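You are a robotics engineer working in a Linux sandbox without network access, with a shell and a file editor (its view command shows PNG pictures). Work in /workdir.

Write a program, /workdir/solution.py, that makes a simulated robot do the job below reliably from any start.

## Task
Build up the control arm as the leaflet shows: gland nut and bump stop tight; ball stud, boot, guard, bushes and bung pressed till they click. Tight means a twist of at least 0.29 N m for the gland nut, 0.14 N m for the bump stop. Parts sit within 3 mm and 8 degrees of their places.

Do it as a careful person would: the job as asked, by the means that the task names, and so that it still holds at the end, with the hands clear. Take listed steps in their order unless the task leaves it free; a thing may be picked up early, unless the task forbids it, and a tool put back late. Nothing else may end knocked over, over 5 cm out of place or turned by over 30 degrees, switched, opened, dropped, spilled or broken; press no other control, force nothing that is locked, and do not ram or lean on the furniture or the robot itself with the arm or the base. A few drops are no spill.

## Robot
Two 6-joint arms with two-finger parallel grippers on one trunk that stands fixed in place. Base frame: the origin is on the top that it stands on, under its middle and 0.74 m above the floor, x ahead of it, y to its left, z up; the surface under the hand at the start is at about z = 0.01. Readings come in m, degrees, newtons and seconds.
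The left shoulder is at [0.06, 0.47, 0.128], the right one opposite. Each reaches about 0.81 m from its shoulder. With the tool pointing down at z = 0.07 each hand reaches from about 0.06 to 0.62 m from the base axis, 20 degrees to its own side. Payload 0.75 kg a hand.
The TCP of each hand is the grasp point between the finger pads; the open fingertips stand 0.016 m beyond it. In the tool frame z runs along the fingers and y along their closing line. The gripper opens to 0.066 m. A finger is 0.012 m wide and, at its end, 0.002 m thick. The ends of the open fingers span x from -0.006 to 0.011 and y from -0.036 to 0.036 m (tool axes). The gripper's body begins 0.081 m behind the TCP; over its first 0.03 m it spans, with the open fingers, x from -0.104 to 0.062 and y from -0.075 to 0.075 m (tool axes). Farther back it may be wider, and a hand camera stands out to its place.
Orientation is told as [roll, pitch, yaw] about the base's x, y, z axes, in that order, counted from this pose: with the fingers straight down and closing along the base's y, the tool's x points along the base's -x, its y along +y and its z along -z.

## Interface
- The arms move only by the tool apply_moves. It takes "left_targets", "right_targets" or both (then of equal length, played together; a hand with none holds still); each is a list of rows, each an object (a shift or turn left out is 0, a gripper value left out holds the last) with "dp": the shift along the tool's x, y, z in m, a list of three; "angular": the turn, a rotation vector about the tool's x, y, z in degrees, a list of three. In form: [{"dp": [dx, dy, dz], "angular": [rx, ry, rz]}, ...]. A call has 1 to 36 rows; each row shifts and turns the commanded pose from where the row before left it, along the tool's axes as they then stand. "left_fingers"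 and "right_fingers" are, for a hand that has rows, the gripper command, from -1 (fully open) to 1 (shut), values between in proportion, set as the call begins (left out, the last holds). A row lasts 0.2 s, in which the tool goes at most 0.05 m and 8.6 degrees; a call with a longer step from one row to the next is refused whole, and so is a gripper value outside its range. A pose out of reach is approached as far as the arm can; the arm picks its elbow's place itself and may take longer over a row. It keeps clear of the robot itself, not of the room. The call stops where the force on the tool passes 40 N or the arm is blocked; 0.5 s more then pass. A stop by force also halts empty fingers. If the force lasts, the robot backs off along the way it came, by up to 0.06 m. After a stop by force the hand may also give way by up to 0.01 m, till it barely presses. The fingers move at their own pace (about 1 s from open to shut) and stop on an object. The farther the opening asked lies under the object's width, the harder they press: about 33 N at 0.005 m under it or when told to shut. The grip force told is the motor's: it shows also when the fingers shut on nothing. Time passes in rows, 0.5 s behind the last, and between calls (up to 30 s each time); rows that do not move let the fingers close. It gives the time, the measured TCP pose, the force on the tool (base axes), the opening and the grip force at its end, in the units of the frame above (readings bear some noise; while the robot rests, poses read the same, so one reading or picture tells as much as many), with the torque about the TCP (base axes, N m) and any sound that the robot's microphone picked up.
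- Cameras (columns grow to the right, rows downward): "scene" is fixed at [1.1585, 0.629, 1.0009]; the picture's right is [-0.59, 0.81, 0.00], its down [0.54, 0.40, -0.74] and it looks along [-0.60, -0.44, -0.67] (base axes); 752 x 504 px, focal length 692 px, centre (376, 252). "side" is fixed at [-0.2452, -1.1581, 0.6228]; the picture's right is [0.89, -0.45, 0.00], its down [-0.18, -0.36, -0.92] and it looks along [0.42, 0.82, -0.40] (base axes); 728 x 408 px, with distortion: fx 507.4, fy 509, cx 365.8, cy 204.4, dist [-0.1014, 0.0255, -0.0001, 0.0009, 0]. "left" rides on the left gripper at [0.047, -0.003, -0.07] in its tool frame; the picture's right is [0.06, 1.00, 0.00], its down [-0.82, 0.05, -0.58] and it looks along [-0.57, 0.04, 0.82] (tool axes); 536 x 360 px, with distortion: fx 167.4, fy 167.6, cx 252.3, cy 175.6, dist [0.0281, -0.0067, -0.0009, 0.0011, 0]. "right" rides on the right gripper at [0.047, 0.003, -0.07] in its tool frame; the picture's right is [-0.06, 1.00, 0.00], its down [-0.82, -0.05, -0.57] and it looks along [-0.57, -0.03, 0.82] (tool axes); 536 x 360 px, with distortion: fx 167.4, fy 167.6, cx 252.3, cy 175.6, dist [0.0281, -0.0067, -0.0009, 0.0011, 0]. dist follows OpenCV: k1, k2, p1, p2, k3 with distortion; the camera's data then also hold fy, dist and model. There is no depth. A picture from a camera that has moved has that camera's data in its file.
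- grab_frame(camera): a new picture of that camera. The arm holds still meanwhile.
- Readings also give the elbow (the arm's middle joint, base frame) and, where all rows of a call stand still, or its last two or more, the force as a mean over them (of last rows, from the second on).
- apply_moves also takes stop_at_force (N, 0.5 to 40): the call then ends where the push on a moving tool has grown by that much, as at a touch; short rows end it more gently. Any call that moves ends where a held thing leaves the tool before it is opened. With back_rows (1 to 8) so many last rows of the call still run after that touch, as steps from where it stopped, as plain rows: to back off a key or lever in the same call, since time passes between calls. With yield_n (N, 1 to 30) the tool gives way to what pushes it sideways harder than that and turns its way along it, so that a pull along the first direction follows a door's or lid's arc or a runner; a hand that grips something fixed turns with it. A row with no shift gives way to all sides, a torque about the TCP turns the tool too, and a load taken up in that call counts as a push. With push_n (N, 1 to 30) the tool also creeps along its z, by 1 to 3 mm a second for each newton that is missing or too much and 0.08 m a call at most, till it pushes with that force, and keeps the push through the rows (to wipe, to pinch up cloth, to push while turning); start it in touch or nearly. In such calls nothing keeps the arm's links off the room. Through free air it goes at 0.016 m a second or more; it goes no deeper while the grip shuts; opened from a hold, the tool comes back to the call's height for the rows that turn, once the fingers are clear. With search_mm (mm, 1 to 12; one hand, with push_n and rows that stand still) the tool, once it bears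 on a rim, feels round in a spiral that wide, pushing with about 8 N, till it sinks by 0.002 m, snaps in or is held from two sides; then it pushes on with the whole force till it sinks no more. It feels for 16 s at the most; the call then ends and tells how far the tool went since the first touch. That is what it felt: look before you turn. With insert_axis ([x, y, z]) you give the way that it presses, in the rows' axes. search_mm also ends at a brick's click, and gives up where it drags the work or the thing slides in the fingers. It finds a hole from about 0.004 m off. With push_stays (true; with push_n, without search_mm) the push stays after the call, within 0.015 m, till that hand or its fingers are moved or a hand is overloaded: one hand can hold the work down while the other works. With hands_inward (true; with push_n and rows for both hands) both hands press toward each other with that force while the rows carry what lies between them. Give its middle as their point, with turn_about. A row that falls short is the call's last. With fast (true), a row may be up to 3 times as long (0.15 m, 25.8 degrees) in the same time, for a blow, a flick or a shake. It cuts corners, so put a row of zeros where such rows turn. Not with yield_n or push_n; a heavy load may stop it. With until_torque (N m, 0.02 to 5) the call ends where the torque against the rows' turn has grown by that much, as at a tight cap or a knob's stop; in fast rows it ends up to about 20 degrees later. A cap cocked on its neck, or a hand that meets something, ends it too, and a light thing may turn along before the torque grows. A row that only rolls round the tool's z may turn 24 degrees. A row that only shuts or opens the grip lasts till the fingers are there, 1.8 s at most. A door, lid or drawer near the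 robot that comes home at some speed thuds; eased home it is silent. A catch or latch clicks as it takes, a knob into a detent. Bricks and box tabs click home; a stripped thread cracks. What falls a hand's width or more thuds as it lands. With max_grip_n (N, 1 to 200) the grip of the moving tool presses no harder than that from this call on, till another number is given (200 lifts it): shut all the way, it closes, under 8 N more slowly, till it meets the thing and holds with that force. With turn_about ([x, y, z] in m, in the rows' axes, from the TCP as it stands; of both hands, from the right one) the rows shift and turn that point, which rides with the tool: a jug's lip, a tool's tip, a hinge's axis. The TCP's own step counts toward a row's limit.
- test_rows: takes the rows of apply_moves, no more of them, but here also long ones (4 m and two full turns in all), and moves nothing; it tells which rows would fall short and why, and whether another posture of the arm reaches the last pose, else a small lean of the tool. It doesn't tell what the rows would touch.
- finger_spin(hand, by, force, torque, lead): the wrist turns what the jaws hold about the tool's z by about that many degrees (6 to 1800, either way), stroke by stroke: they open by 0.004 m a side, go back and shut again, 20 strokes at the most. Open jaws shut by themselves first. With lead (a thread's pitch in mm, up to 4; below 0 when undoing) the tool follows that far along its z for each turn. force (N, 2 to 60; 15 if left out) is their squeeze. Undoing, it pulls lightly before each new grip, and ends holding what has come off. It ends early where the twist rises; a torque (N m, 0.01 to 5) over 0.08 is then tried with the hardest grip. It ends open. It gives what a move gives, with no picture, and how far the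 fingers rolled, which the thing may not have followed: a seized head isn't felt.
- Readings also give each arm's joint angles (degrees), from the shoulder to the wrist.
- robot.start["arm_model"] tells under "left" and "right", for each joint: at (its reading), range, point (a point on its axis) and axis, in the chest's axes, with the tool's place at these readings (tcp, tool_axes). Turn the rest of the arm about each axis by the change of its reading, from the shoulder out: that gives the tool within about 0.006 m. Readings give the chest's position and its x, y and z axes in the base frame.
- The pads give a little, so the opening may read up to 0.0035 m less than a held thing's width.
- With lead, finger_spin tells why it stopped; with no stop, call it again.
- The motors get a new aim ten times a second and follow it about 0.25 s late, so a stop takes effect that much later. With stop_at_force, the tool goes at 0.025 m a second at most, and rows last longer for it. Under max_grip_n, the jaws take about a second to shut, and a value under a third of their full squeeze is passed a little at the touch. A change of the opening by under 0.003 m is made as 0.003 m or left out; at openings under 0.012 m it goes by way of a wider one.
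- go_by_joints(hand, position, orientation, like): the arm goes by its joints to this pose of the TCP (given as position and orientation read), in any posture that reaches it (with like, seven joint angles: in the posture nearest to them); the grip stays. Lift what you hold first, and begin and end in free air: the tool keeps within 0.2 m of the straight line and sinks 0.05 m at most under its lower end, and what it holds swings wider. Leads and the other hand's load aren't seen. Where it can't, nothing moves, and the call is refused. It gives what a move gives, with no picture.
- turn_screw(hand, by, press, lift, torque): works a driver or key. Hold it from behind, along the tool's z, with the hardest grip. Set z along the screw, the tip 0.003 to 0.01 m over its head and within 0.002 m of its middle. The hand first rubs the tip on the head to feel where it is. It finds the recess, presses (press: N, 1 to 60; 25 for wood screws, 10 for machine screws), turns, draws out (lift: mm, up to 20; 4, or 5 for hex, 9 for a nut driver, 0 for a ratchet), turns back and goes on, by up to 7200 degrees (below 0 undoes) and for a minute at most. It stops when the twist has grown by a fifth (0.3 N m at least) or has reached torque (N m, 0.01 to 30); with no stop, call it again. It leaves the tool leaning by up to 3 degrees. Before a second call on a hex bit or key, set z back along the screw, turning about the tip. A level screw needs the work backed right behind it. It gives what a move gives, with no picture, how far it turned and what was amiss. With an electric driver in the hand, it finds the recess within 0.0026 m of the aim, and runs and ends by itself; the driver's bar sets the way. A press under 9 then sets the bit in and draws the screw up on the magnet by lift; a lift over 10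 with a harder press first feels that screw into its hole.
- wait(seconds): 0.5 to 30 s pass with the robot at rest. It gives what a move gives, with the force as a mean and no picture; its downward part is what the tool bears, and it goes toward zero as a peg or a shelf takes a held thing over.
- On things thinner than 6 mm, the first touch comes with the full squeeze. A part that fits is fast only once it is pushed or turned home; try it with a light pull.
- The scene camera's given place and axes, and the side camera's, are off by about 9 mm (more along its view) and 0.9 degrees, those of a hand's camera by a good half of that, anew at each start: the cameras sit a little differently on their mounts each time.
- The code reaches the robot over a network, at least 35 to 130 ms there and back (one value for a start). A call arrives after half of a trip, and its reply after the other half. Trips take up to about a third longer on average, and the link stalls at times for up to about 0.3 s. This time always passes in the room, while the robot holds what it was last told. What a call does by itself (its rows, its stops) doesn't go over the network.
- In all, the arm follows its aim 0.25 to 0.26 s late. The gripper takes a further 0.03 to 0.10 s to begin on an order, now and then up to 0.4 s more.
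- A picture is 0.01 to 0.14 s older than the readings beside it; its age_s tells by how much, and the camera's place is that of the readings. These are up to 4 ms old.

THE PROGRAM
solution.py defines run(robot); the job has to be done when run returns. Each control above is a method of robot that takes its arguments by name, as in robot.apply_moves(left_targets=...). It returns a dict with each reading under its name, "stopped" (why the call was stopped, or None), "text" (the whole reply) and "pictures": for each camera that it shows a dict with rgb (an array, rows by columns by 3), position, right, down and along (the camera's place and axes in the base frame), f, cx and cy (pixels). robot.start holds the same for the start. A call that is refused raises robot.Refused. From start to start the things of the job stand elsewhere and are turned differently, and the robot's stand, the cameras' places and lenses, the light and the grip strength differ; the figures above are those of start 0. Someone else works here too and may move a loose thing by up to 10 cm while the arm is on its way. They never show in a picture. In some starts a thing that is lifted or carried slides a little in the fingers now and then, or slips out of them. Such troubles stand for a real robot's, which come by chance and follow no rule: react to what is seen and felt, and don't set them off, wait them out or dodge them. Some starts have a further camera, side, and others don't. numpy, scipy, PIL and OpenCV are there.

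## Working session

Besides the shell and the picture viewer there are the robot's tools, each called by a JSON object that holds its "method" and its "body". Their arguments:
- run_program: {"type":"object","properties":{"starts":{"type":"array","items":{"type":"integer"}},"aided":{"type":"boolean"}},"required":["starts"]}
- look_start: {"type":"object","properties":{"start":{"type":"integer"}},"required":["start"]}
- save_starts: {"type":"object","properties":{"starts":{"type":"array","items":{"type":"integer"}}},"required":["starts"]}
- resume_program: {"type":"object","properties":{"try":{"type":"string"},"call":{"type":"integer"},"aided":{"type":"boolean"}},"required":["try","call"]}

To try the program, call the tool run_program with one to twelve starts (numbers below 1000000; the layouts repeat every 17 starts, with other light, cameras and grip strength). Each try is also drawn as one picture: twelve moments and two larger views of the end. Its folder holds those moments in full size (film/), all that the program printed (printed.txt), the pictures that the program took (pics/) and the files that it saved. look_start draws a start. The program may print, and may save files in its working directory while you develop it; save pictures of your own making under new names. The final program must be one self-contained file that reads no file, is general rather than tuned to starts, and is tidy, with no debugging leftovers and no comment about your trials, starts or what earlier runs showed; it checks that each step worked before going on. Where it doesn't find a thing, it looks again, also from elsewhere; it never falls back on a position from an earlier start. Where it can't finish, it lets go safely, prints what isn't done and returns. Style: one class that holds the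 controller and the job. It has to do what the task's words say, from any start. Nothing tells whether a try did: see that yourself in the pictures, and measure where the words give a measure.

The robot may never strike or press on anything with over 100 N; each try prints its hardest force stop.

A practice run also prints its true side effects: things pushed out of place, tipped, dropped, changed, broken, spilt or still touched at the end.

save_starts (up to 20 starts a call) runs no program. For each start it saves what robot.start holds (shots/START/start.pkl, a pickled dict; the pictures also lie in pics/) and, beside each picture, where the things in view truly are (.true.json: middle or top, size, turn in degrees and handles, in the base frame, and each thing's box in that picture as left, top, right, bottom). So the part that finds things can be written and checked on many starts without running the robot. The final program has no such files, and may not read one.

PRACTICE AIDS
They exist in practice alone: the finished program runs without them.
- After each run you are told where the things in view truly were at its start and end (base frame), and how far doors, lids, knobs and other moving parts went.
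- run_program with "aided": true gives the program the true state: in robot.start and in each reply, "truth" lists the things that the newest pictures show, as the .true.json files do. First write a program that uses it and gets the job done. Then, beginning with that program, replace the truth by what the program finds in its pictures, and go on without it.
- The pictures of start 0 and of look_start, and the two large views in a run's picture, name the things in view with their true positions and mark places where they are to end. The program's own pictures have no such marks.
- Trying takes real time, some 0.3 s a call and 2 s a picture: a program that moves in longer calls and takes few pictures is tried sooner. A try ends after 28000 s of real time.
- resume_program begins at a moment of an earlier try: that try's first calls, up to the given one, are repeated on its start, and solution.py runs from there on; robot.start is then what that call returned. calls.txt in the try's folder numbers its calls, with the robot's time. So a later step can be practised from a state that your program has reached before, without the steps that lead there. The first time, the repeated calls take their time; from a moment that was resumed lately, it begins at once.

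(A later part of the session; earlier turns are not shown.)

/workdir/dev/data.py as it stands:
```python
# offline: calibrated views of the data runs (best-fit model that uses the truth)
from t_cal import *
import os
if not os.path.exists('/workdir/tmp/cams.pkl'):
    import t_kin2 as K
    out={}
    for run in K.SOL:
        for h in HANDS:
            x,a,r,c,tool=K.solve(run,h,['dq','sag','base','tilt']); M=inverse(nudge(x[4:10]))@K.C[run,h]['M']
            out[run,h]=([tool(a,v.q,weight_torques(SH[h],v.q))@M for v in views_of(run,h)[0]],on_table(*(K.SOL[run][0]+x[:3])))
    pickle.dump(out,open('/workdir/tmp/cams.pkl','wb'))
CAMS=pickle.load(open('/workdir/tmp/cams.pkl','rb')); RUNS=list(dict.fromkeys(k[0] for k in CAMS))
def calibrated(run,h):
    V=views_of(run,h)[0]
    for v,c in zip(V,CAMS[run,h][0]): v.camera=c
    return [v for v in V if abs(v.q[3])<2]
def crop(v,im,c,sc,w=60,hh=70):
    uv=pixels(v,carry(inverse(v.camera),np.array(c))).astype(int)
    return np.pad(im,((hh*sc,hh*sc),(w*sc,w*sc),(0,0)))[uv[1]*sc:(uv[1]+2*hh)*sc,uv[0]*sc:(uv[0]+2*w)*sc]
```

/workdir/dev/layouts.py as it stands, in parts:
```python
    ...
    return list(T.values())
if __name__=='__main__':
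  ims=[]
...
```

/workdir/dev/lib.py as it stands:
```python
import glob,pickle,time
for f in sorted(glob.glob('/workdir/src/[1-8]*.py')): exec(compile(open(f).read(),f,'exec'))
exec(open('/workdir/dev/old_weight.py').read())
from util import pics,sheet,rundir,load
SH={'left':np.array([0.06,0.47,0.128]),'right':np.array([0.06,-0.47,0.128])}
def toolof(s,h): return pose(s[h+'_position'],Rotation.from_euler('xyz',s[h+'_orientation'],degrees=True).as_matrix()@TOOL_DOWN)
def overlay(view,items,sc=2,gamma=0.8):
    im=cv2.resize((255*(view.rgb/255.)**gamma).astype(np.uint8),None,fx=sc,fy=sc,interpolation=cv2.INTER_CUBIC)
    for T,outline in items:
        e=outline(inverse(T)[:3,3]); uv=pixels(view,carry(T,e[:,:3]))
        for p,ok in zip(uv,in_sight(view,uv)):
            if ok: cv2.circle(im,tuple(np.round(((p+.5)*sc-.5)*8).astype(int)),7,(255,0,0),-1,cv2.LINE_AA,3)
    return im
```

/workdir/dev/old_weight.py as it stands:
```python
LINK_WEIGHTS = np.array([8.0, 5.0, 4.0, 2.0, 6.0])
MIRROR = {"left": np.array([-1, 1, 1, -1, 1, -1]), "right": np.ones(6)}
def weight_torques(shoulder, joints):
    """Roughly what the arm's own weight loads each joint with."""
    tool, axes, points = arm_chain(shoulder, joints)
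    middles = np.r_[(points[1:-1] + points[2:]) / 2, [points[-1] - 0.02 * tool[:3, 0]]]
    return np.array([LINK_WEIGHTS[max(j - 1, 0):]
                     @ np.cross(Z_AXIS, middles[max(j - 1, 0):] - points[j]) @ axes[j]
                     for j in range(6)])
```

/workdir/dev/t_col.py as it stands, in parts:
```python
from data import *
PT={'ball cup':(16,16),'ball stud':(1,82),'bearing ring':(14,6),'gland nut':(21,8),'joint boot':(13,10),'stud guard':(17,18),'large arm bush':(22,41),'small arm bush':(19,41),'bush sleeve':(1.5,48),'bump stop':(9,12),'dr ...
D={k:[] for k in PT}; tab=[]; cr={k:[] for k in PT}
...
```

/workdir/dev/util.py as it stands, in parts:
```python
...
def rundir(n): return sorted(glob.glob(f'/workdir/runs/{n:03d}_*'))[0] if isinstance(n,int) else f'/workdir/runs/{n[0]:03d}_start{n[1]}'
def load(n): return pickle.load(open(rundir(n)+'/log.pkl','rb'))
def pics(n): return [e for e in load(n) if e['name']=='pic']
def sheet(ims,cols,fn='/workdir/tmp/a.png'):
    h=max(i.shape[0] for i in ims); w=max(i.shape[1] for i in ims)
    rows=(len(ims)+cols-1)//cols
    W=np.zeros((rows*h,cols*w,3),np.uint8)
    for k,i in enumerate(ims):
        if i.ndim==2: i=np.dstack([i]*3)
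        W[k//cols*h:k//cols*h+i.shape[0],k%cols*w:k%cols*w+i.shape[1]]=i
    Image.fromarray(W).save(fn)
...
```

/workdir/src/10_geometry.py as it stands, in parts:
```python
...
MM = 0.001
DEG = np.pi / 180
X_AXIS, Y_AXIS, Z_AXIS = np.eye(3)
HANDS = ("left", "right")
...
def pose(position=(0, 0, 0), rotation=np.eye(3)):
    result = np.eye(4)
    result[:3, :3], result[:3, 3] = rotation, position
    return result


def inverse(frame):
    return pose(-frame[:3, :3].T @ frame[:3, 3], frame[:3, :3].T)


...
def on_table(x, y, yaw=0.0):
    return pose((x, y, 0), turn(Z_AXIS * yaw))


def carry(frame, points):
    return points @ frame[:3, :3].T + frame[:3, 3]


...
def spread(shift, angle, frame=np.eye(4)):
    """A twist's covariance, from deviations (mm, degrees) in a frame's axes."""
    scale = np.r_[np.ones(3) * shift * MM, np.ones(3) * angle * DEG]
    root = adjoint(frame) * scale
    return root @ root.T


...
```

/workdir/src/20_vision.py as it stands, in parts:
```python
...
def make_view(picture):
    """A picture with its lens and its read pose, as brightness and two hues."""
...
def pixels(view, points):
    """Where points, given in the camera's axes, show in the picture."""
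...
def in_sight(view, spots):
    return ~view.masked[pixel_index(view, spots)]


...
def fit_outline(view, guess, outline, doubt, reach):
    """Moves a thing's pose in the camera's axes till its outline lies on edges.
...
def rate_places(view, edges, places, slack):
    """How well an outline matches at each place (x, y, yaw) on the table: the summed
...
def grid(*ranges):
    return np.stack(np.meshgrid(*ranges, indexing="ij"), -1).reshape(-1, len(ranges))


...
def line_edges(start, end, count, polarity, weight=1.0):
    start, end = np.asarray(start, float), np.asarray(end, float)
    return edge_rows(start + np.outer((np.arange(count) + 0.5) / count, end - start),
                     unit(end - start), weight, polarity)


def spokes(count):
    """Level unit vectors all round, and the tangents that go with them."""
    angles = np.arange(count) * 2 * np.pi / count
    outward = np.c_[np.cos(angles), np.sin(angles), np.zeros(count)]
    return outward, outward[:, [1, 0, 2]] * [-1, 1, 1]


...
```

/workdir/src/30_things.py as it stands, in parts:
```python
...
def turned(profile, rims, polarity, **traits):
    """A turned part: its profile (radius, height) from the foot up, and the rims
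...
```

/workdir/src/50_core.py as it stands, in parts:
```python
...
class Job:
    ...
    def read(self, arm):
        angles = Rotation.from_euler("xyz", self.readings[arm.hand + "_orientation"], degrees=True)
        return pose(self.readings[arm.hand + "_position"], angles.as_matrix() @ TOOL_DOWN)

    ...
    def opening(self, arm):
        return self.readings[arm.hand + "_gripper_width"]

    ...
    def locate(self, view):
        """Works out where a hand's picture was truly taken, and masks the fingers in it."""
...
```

```bash
cd /workdir && cat > src/35_parts.py <<'EOF'
KINDS = {
    "ball cup": turned([(17.5, 0), (17.9, 17)], [(17.9, 17, -1, 1), (14, 17, 1, 1)], 0),
    "ball stud": turned([(4, 0), (8.2, 2), (11.4, 5.3), (13.3, 9.2), (13.9, 13.3), (13.3, 17.4), (11.4, 21.3),
                         (7.6, 25), (7.4, 48), (5.9, 70), (4.7, 70.1), (4.7, 93)], [], 0),
    "bearing ring": turned([(17.7, 0), (17.8, 9)], [(10.5, 9, 1, 1)], 0),
    "gland nut": turned([(25.8, 0), (25.8, 12.5), (15.2, 12.6), (15.2, 17)], [(11.4, 17, 1, 0.5)], 0),
    "joint boot": turned([(18.4, 0), (18.5, 9), (19.4, 12), (17.1, 17), (12, 21), (11.6, 23)], [], 1),
    "stud guard": turned([(23, 0), (22, 25), (17.8, 31), (10, 36.5), (10, 63), (13, 63.1), (13, 66.4)], [(5.2, 66.4, 1, 2)], 0),
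    "large arm bush": turned([(22.4, 0), (23, 36), (27.8, 36.1), (27.8, 43), (26.6, 44.5)], [(9.4, 44.5, 1, 1)], 1),
    "small arm bush": turned([(18.4, 0), (19, 36), (23.8, 36.1), (23.8, 43), (22.6, 44.5)], [(9.4, 44.5, 1, 1)], 1),
    "bush sleeve": turned([(8.7, 0), (8.8, 48)], [(5.85, 48, 1, 2)], 1),
    "bump stop": turned([(17, 0), (17, 10), (13, 11), (15.3, 14), (15.3, 22), (11, 23), (12.5, 26.5), (5.7, 40)], [], 0),
    "drain bung": turned([(5.5, 0), (6.5, 10), (11.2, 10.1), (11.2, 18.5), (10.2, 20)], [], 0),
}
EOF
cd dev && python3 t_ref.py stud stop bung bush | cut -c1-260; cat > t_inhand.py <<'EOF'
from lib import *
def job_from(run,n):
    j=Job.__new__(Job); vars(j).update(pickle.load(open(f'{rundir(run)}/state_{n}.pkl','rb'))); return j
def view_at(j,run,n,cache={}):
    if run not in cache: cache[run]={e['n']:e for e in pics(run)}
    e=cache[run][n]; arm=j.arms[HANDS.index(e['cam'])]
    v=make_view(e['pic']); v.arm=arm; v.opening=e['state'][arm.hand+'_gripper_width']; v.tool_read=v.read@inverse(arm.stated_mount); v.truth=e['truth']
    return j.locate(v)
if __name__=='__main__':
  j=job_from(7,38); ims=[]
  for run,n,name in[(7,70,'ball stud'),(7,77,'ball stud'),(7,55,'ball stud'),(9,213,'stud guard'),(9,220,'stud guard'),(9,184,'joint boot'),(10,417,'bump stop'),(8,46,'gland nut'),(8,14,'bearing ring'),(9,303,'small arm bush')]:
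    v=view_at(j,run,n); k=KINDS[name]; o=partial(turned_outline,k)
    c=np.array([t for t in v.truth if t['name']==name][0]['centre'])
    f=fit_outline(v,inverse(v.camera)@pose(c-Z_AXIS*k.height/2),o,spread(3,[1,1,.01]),8); print(name,round(f.support,2),((v.camera@f.pose)[:3,3]-c+Z_AXIS*k.height/2)*1e3)
    uv=pixels(v,carry(inverse(v.camera),c)).astype(int); im=np.pad(overlay(v,[(f.pose,o)],3),((180,180),(180,180),(0,0)))
    ims.append(im[uv[1]*3:uv[1]*3+420,uv[0]*3+20:uv[0]*3+340])
  sheet(ims,5)
EOF
python3 t_inhand.py
```

```text
ball stud 10 support [0.59 0.69] dz [-0.3  0.2  0.7]
    z6r11:-0.1/0.6/-0.9 z9r13:-0.2/0.4/-0.2 z12r14:-0.5/0.4/+0.8 z18r13:-0.8/0.6/+0.9 z21r11:-0.5/0.8/+1.0 z48r7:+0.3/0.9/+1.0 z69r6:+0.1/0.9/+1.0 z93r5:+0.0/0.9/+0.9
stud guard 10 support [0.64 0.82] dz [0.4 2.1 4. ]
    z0r23:+0.3/0.9/+0.2 z24r22:+0.1/0.9/-0.3 z30r18:-0.1/0.6/-0.0 z63r13:-0.0/0.7/-0.5 z66r5:+0.1/1.0/+1.0 z66r13:+0.6/0.8/-0.4
large arm bush 12 support [0.76 0.93] dz [-0.6 -0.2 -0.1]
    z0r22:-0.2/0.8/+0.7 z36r28:-0.1/1.0/+0.9 z42r28:-0.0/1.0/+1.0 z45r9:+0.2/0.9/+0.9 z45r27:-0.1/0.9/+1.0
small arm bush 10 support [0.79 0.88] dz [-0.6  0.1  0.4]
    z0r18:-0.2/0.7/+1.0 z36r24:-0.1/1.0/+1.0 z42r24:-0.0/1.0/+1.0 z45r9:+0.2/1.0/+1.0 z45r23:-0.0/0.9/+0.6
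bush sleeve 29 support [0.75 0.88] dz [-1.5 -0.7 -0.4]
    z0r9:-0.3/0.8/+1.0 z3r9:+0.1/0.7/+1.0 z6r9:+0.1/0.7/+1.0 z9r9:+0.1/0.7/+1.0 z12r9:+0.0/0.7/+1.0 z15r9:+0.1/0.8/+1.0 z18r9:+0.1/0.7/+0.9 z21r9:+0.1/0.8/+0.9 z24r9:+0.1/0.8/+0.9 z27r9:+0.1/0.8/+0.8 z30r9:+0.1/0.8/+0.9 z33r9:+0.0/0.9/+0.8 z36r9:+0.0/0.8/+0.9 
bump stop 7 support [0.72 0.8 ] dz [0.9 1.2 2. ]
    z0r17:-0.1/0.9/+0.5 z9r17:+0.0/0.9/+0.1 z15r15:+0.3/0.9/+0.1 z21r15:+0.3/0.9/-0.1 z27r12:+0.5/0.7/+0.4 z39r6:+0.1/0.9/-0.2
drain bung 13 support [0.87 0.96] dz [-1.7 -0.6  0.3]
    z0r6:-0.2/1.0/+0.7 z9r11:+0.1/0.9/+0.2 z12r11:-0.1/1.0/+0.5 z15r11:+0.0/1.0/+0.5 z18r11:-0.1/1.0/+0.1 z21r10:-0.0/0.9/+0.0
ball stud 0.51 [ 5.3618 -1.9107 -3.1387]
ball stud 0.66 [ 3.6556 -0.3404 -1.5454]
ball stud 0.71 [ 0.7253  0.7354 -0.4662]
stud guard 0.92 [-3.839  -0.9574  1.9399]
stud guard 0.74 [-3.2577 -1.8662  1.0096]
joint boot 0.36 [ 0.6452  0.5234 -1.8309]
bump stop 0.76 [-0.354   0.6225  1.6764]
gland nut 0.77 [ 0.4431  0.3159 -0.0765]
bearing ring 0.64 [-0.535   1.294   0.3576]
small arm bush 0.6 [ 2.646   0.0213 -0.1695]
```

View /workdir/tmp/a.png

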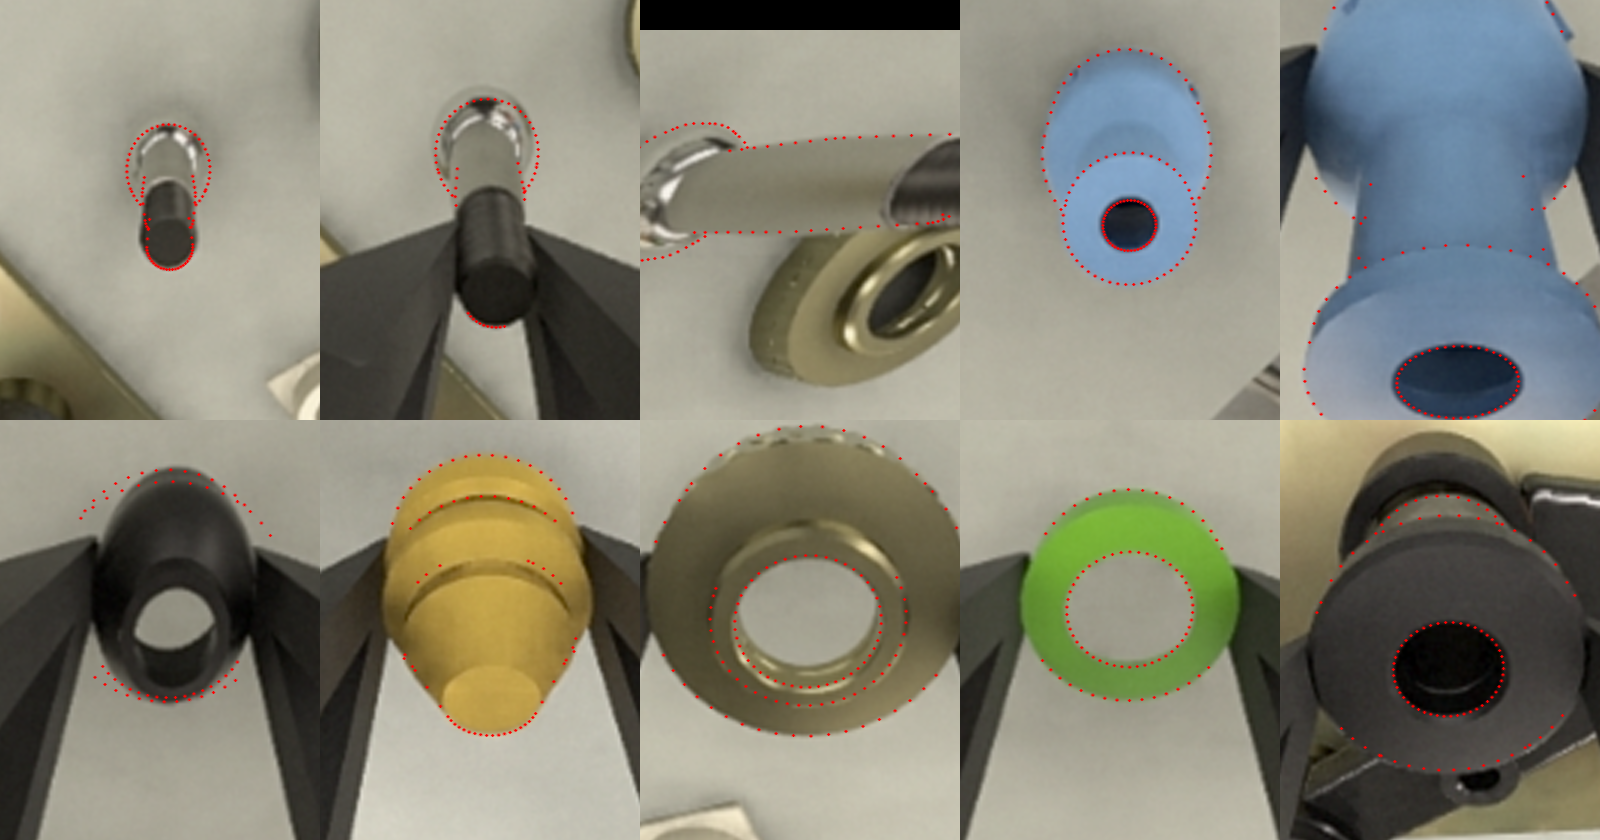

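```bash
cd /workdir/dev && cat > t_nest.py <<'EOF'
from data import *
ims=[]; k=turned([(21,4),(21,18)],[(21,18,-1,1),(14.5,18,1,1)],0); o=partial(turned_outline,k)
B=np.array([(-96.5,-210,2),(-96.5,210,2),(76,210,265),(76,-210,265)])*MM
lo=lambda eye:np.vstack([line_edges(B[(i+1)%4],B[i],40,-1) for i in range(4)])
big=[]
for run in RUNS[2:10]:
    V=calibrated(run,'left'); F=CAMS[run,'left'][1]; c=carry(F,np.array([.035,.277,0]))
    W=[v for v in V if in_sight(v,pixels(v,carry(inverse(v.camera),c+spokes(8)[0]*.04))).all()]
    for v in sorted(W,key=lambda v:np.linalg.norm(v.camera[:3,3]-c))[:1]:
        pl=grid(np.arange(-10,11)*0.003+c[0],np.arange(-10,11)*0.003+c[1],[0]); m,s=rate_places(v,o(v.camera[:3,3]-c),pl,1)
        f=fit_outline(v,inverse(v.camera)@on_table(*pl[m.argmax()]),o,spread([3,3,.1],.01),3); print(run,(inverse(F)@v.camera@f.pose)[:3,3],f.support)
        ims.append(crop(v,overlay(v,[(f.pose,o)],3),c,3,33,33))
    if run==RUNS[4]:
        t=[t for t in V[0].truth if t['name']=='leaflet'][0]; L=on_table(*t['centre'][:2],(t['yaw']+90)*DEG)
        big=[overlay(v,[(inverse(v.camera)@L,lo)],1) for v in(V[3],V[5],V[9])]
sheet([np.hstack(ims),np.hstack(big)],1)
EOF
python3 t_nest.py
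```

```text
(5, 1) [0.0427 0.2765 0.    ] 0.781667334126063
(5, 2) [0.0427 0.2752 0.    ] 0.8981427987517161
(5, 4) [0.043  0.2754 0.    ] 0.9457857650585735Traceback (most recent call last):
  File "/workdir/dev/t_nest.py", line 14, in <module>
    t=[t for t in V[0].truth if t['name']=='leaflet'][0]; L=on_table(*t['centre'][:2],(t['yaw']+90)*DEG)
      ~~~~~~~~~~~~~~~~~~~~~~~~~~~~~~~~~~~~~~~~~~~~~~~^^^
IndexError: list index out of range
```

View /workdir/tmp/a.png

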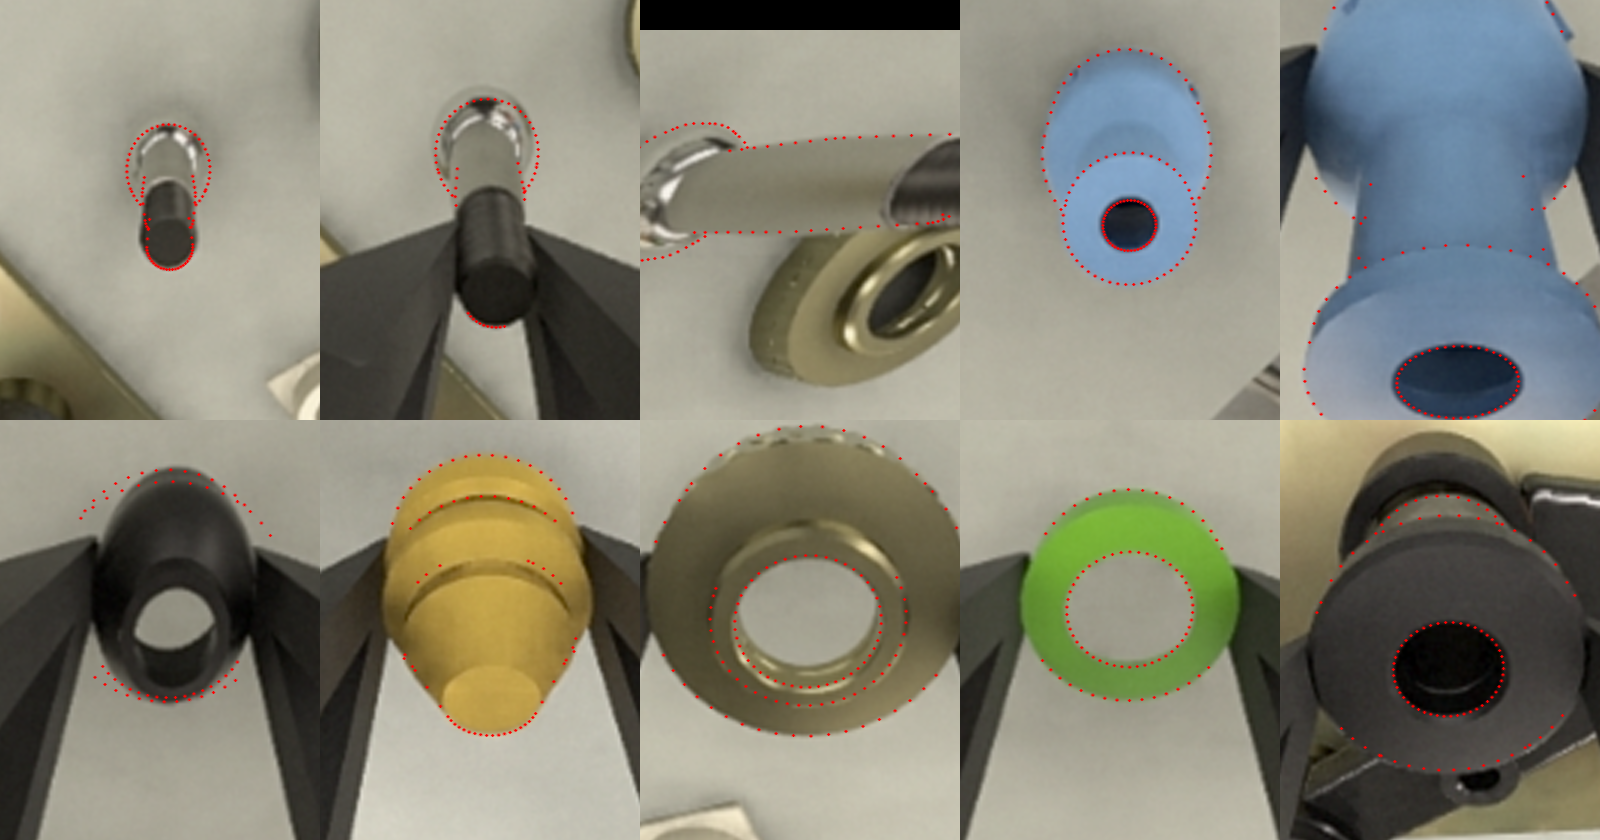

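```bash
cd /workdir; ls; wc -l src/* dev/*.py
```

```text
dev
pics
runs
shots
solution.py
src
start0
tmp
  154 src/10_geometry.py
  304 src/20_vision.py
   65 src/30_things.py
   14 src/35_parts.py
  168 src/50_core.py
   17 dev/ba1.py
    8 dev/ba2.py
   52 dev/base.py
    7 dev/build.py
   19 dev/data.py
   18 dev/e1.py
   36 dev/e2.py
   21 dev/e3.py
   11 dev/e4.py
   46 dev/finger.py
  114 dev/fixfit.py
   81 dev/geo.py
   46 dev/harness.py
   25 dev/kf1.py
   33 dev/kf2.py
   13 dev/kin.py
   22 dev/layouts.py
   13 dev/lib.py
   11 dev/old_weight.py
   12 dev/show.py
   49 dev/t_cal.py
   17 dev/t_col.py
    8 dev/t_fric.py
   17 dev/t_inhand.py
   37 dev/t_kin.py
   36 dev/t_kin2.py
   15 dev/t_kin3.py
   16 dev/t_nest.py
   24 dev/t_obs.py
   12 dev/t_parts.py
   16 dev/t_prof.py
   36 dev/t_ref.py
   23 dev/util.py
   62 dev/x0.py
   23 dev/x1.py
   16 dev/x2.py
   16 dev/x3.py
   31 dev/x4.py
 1764 total
```

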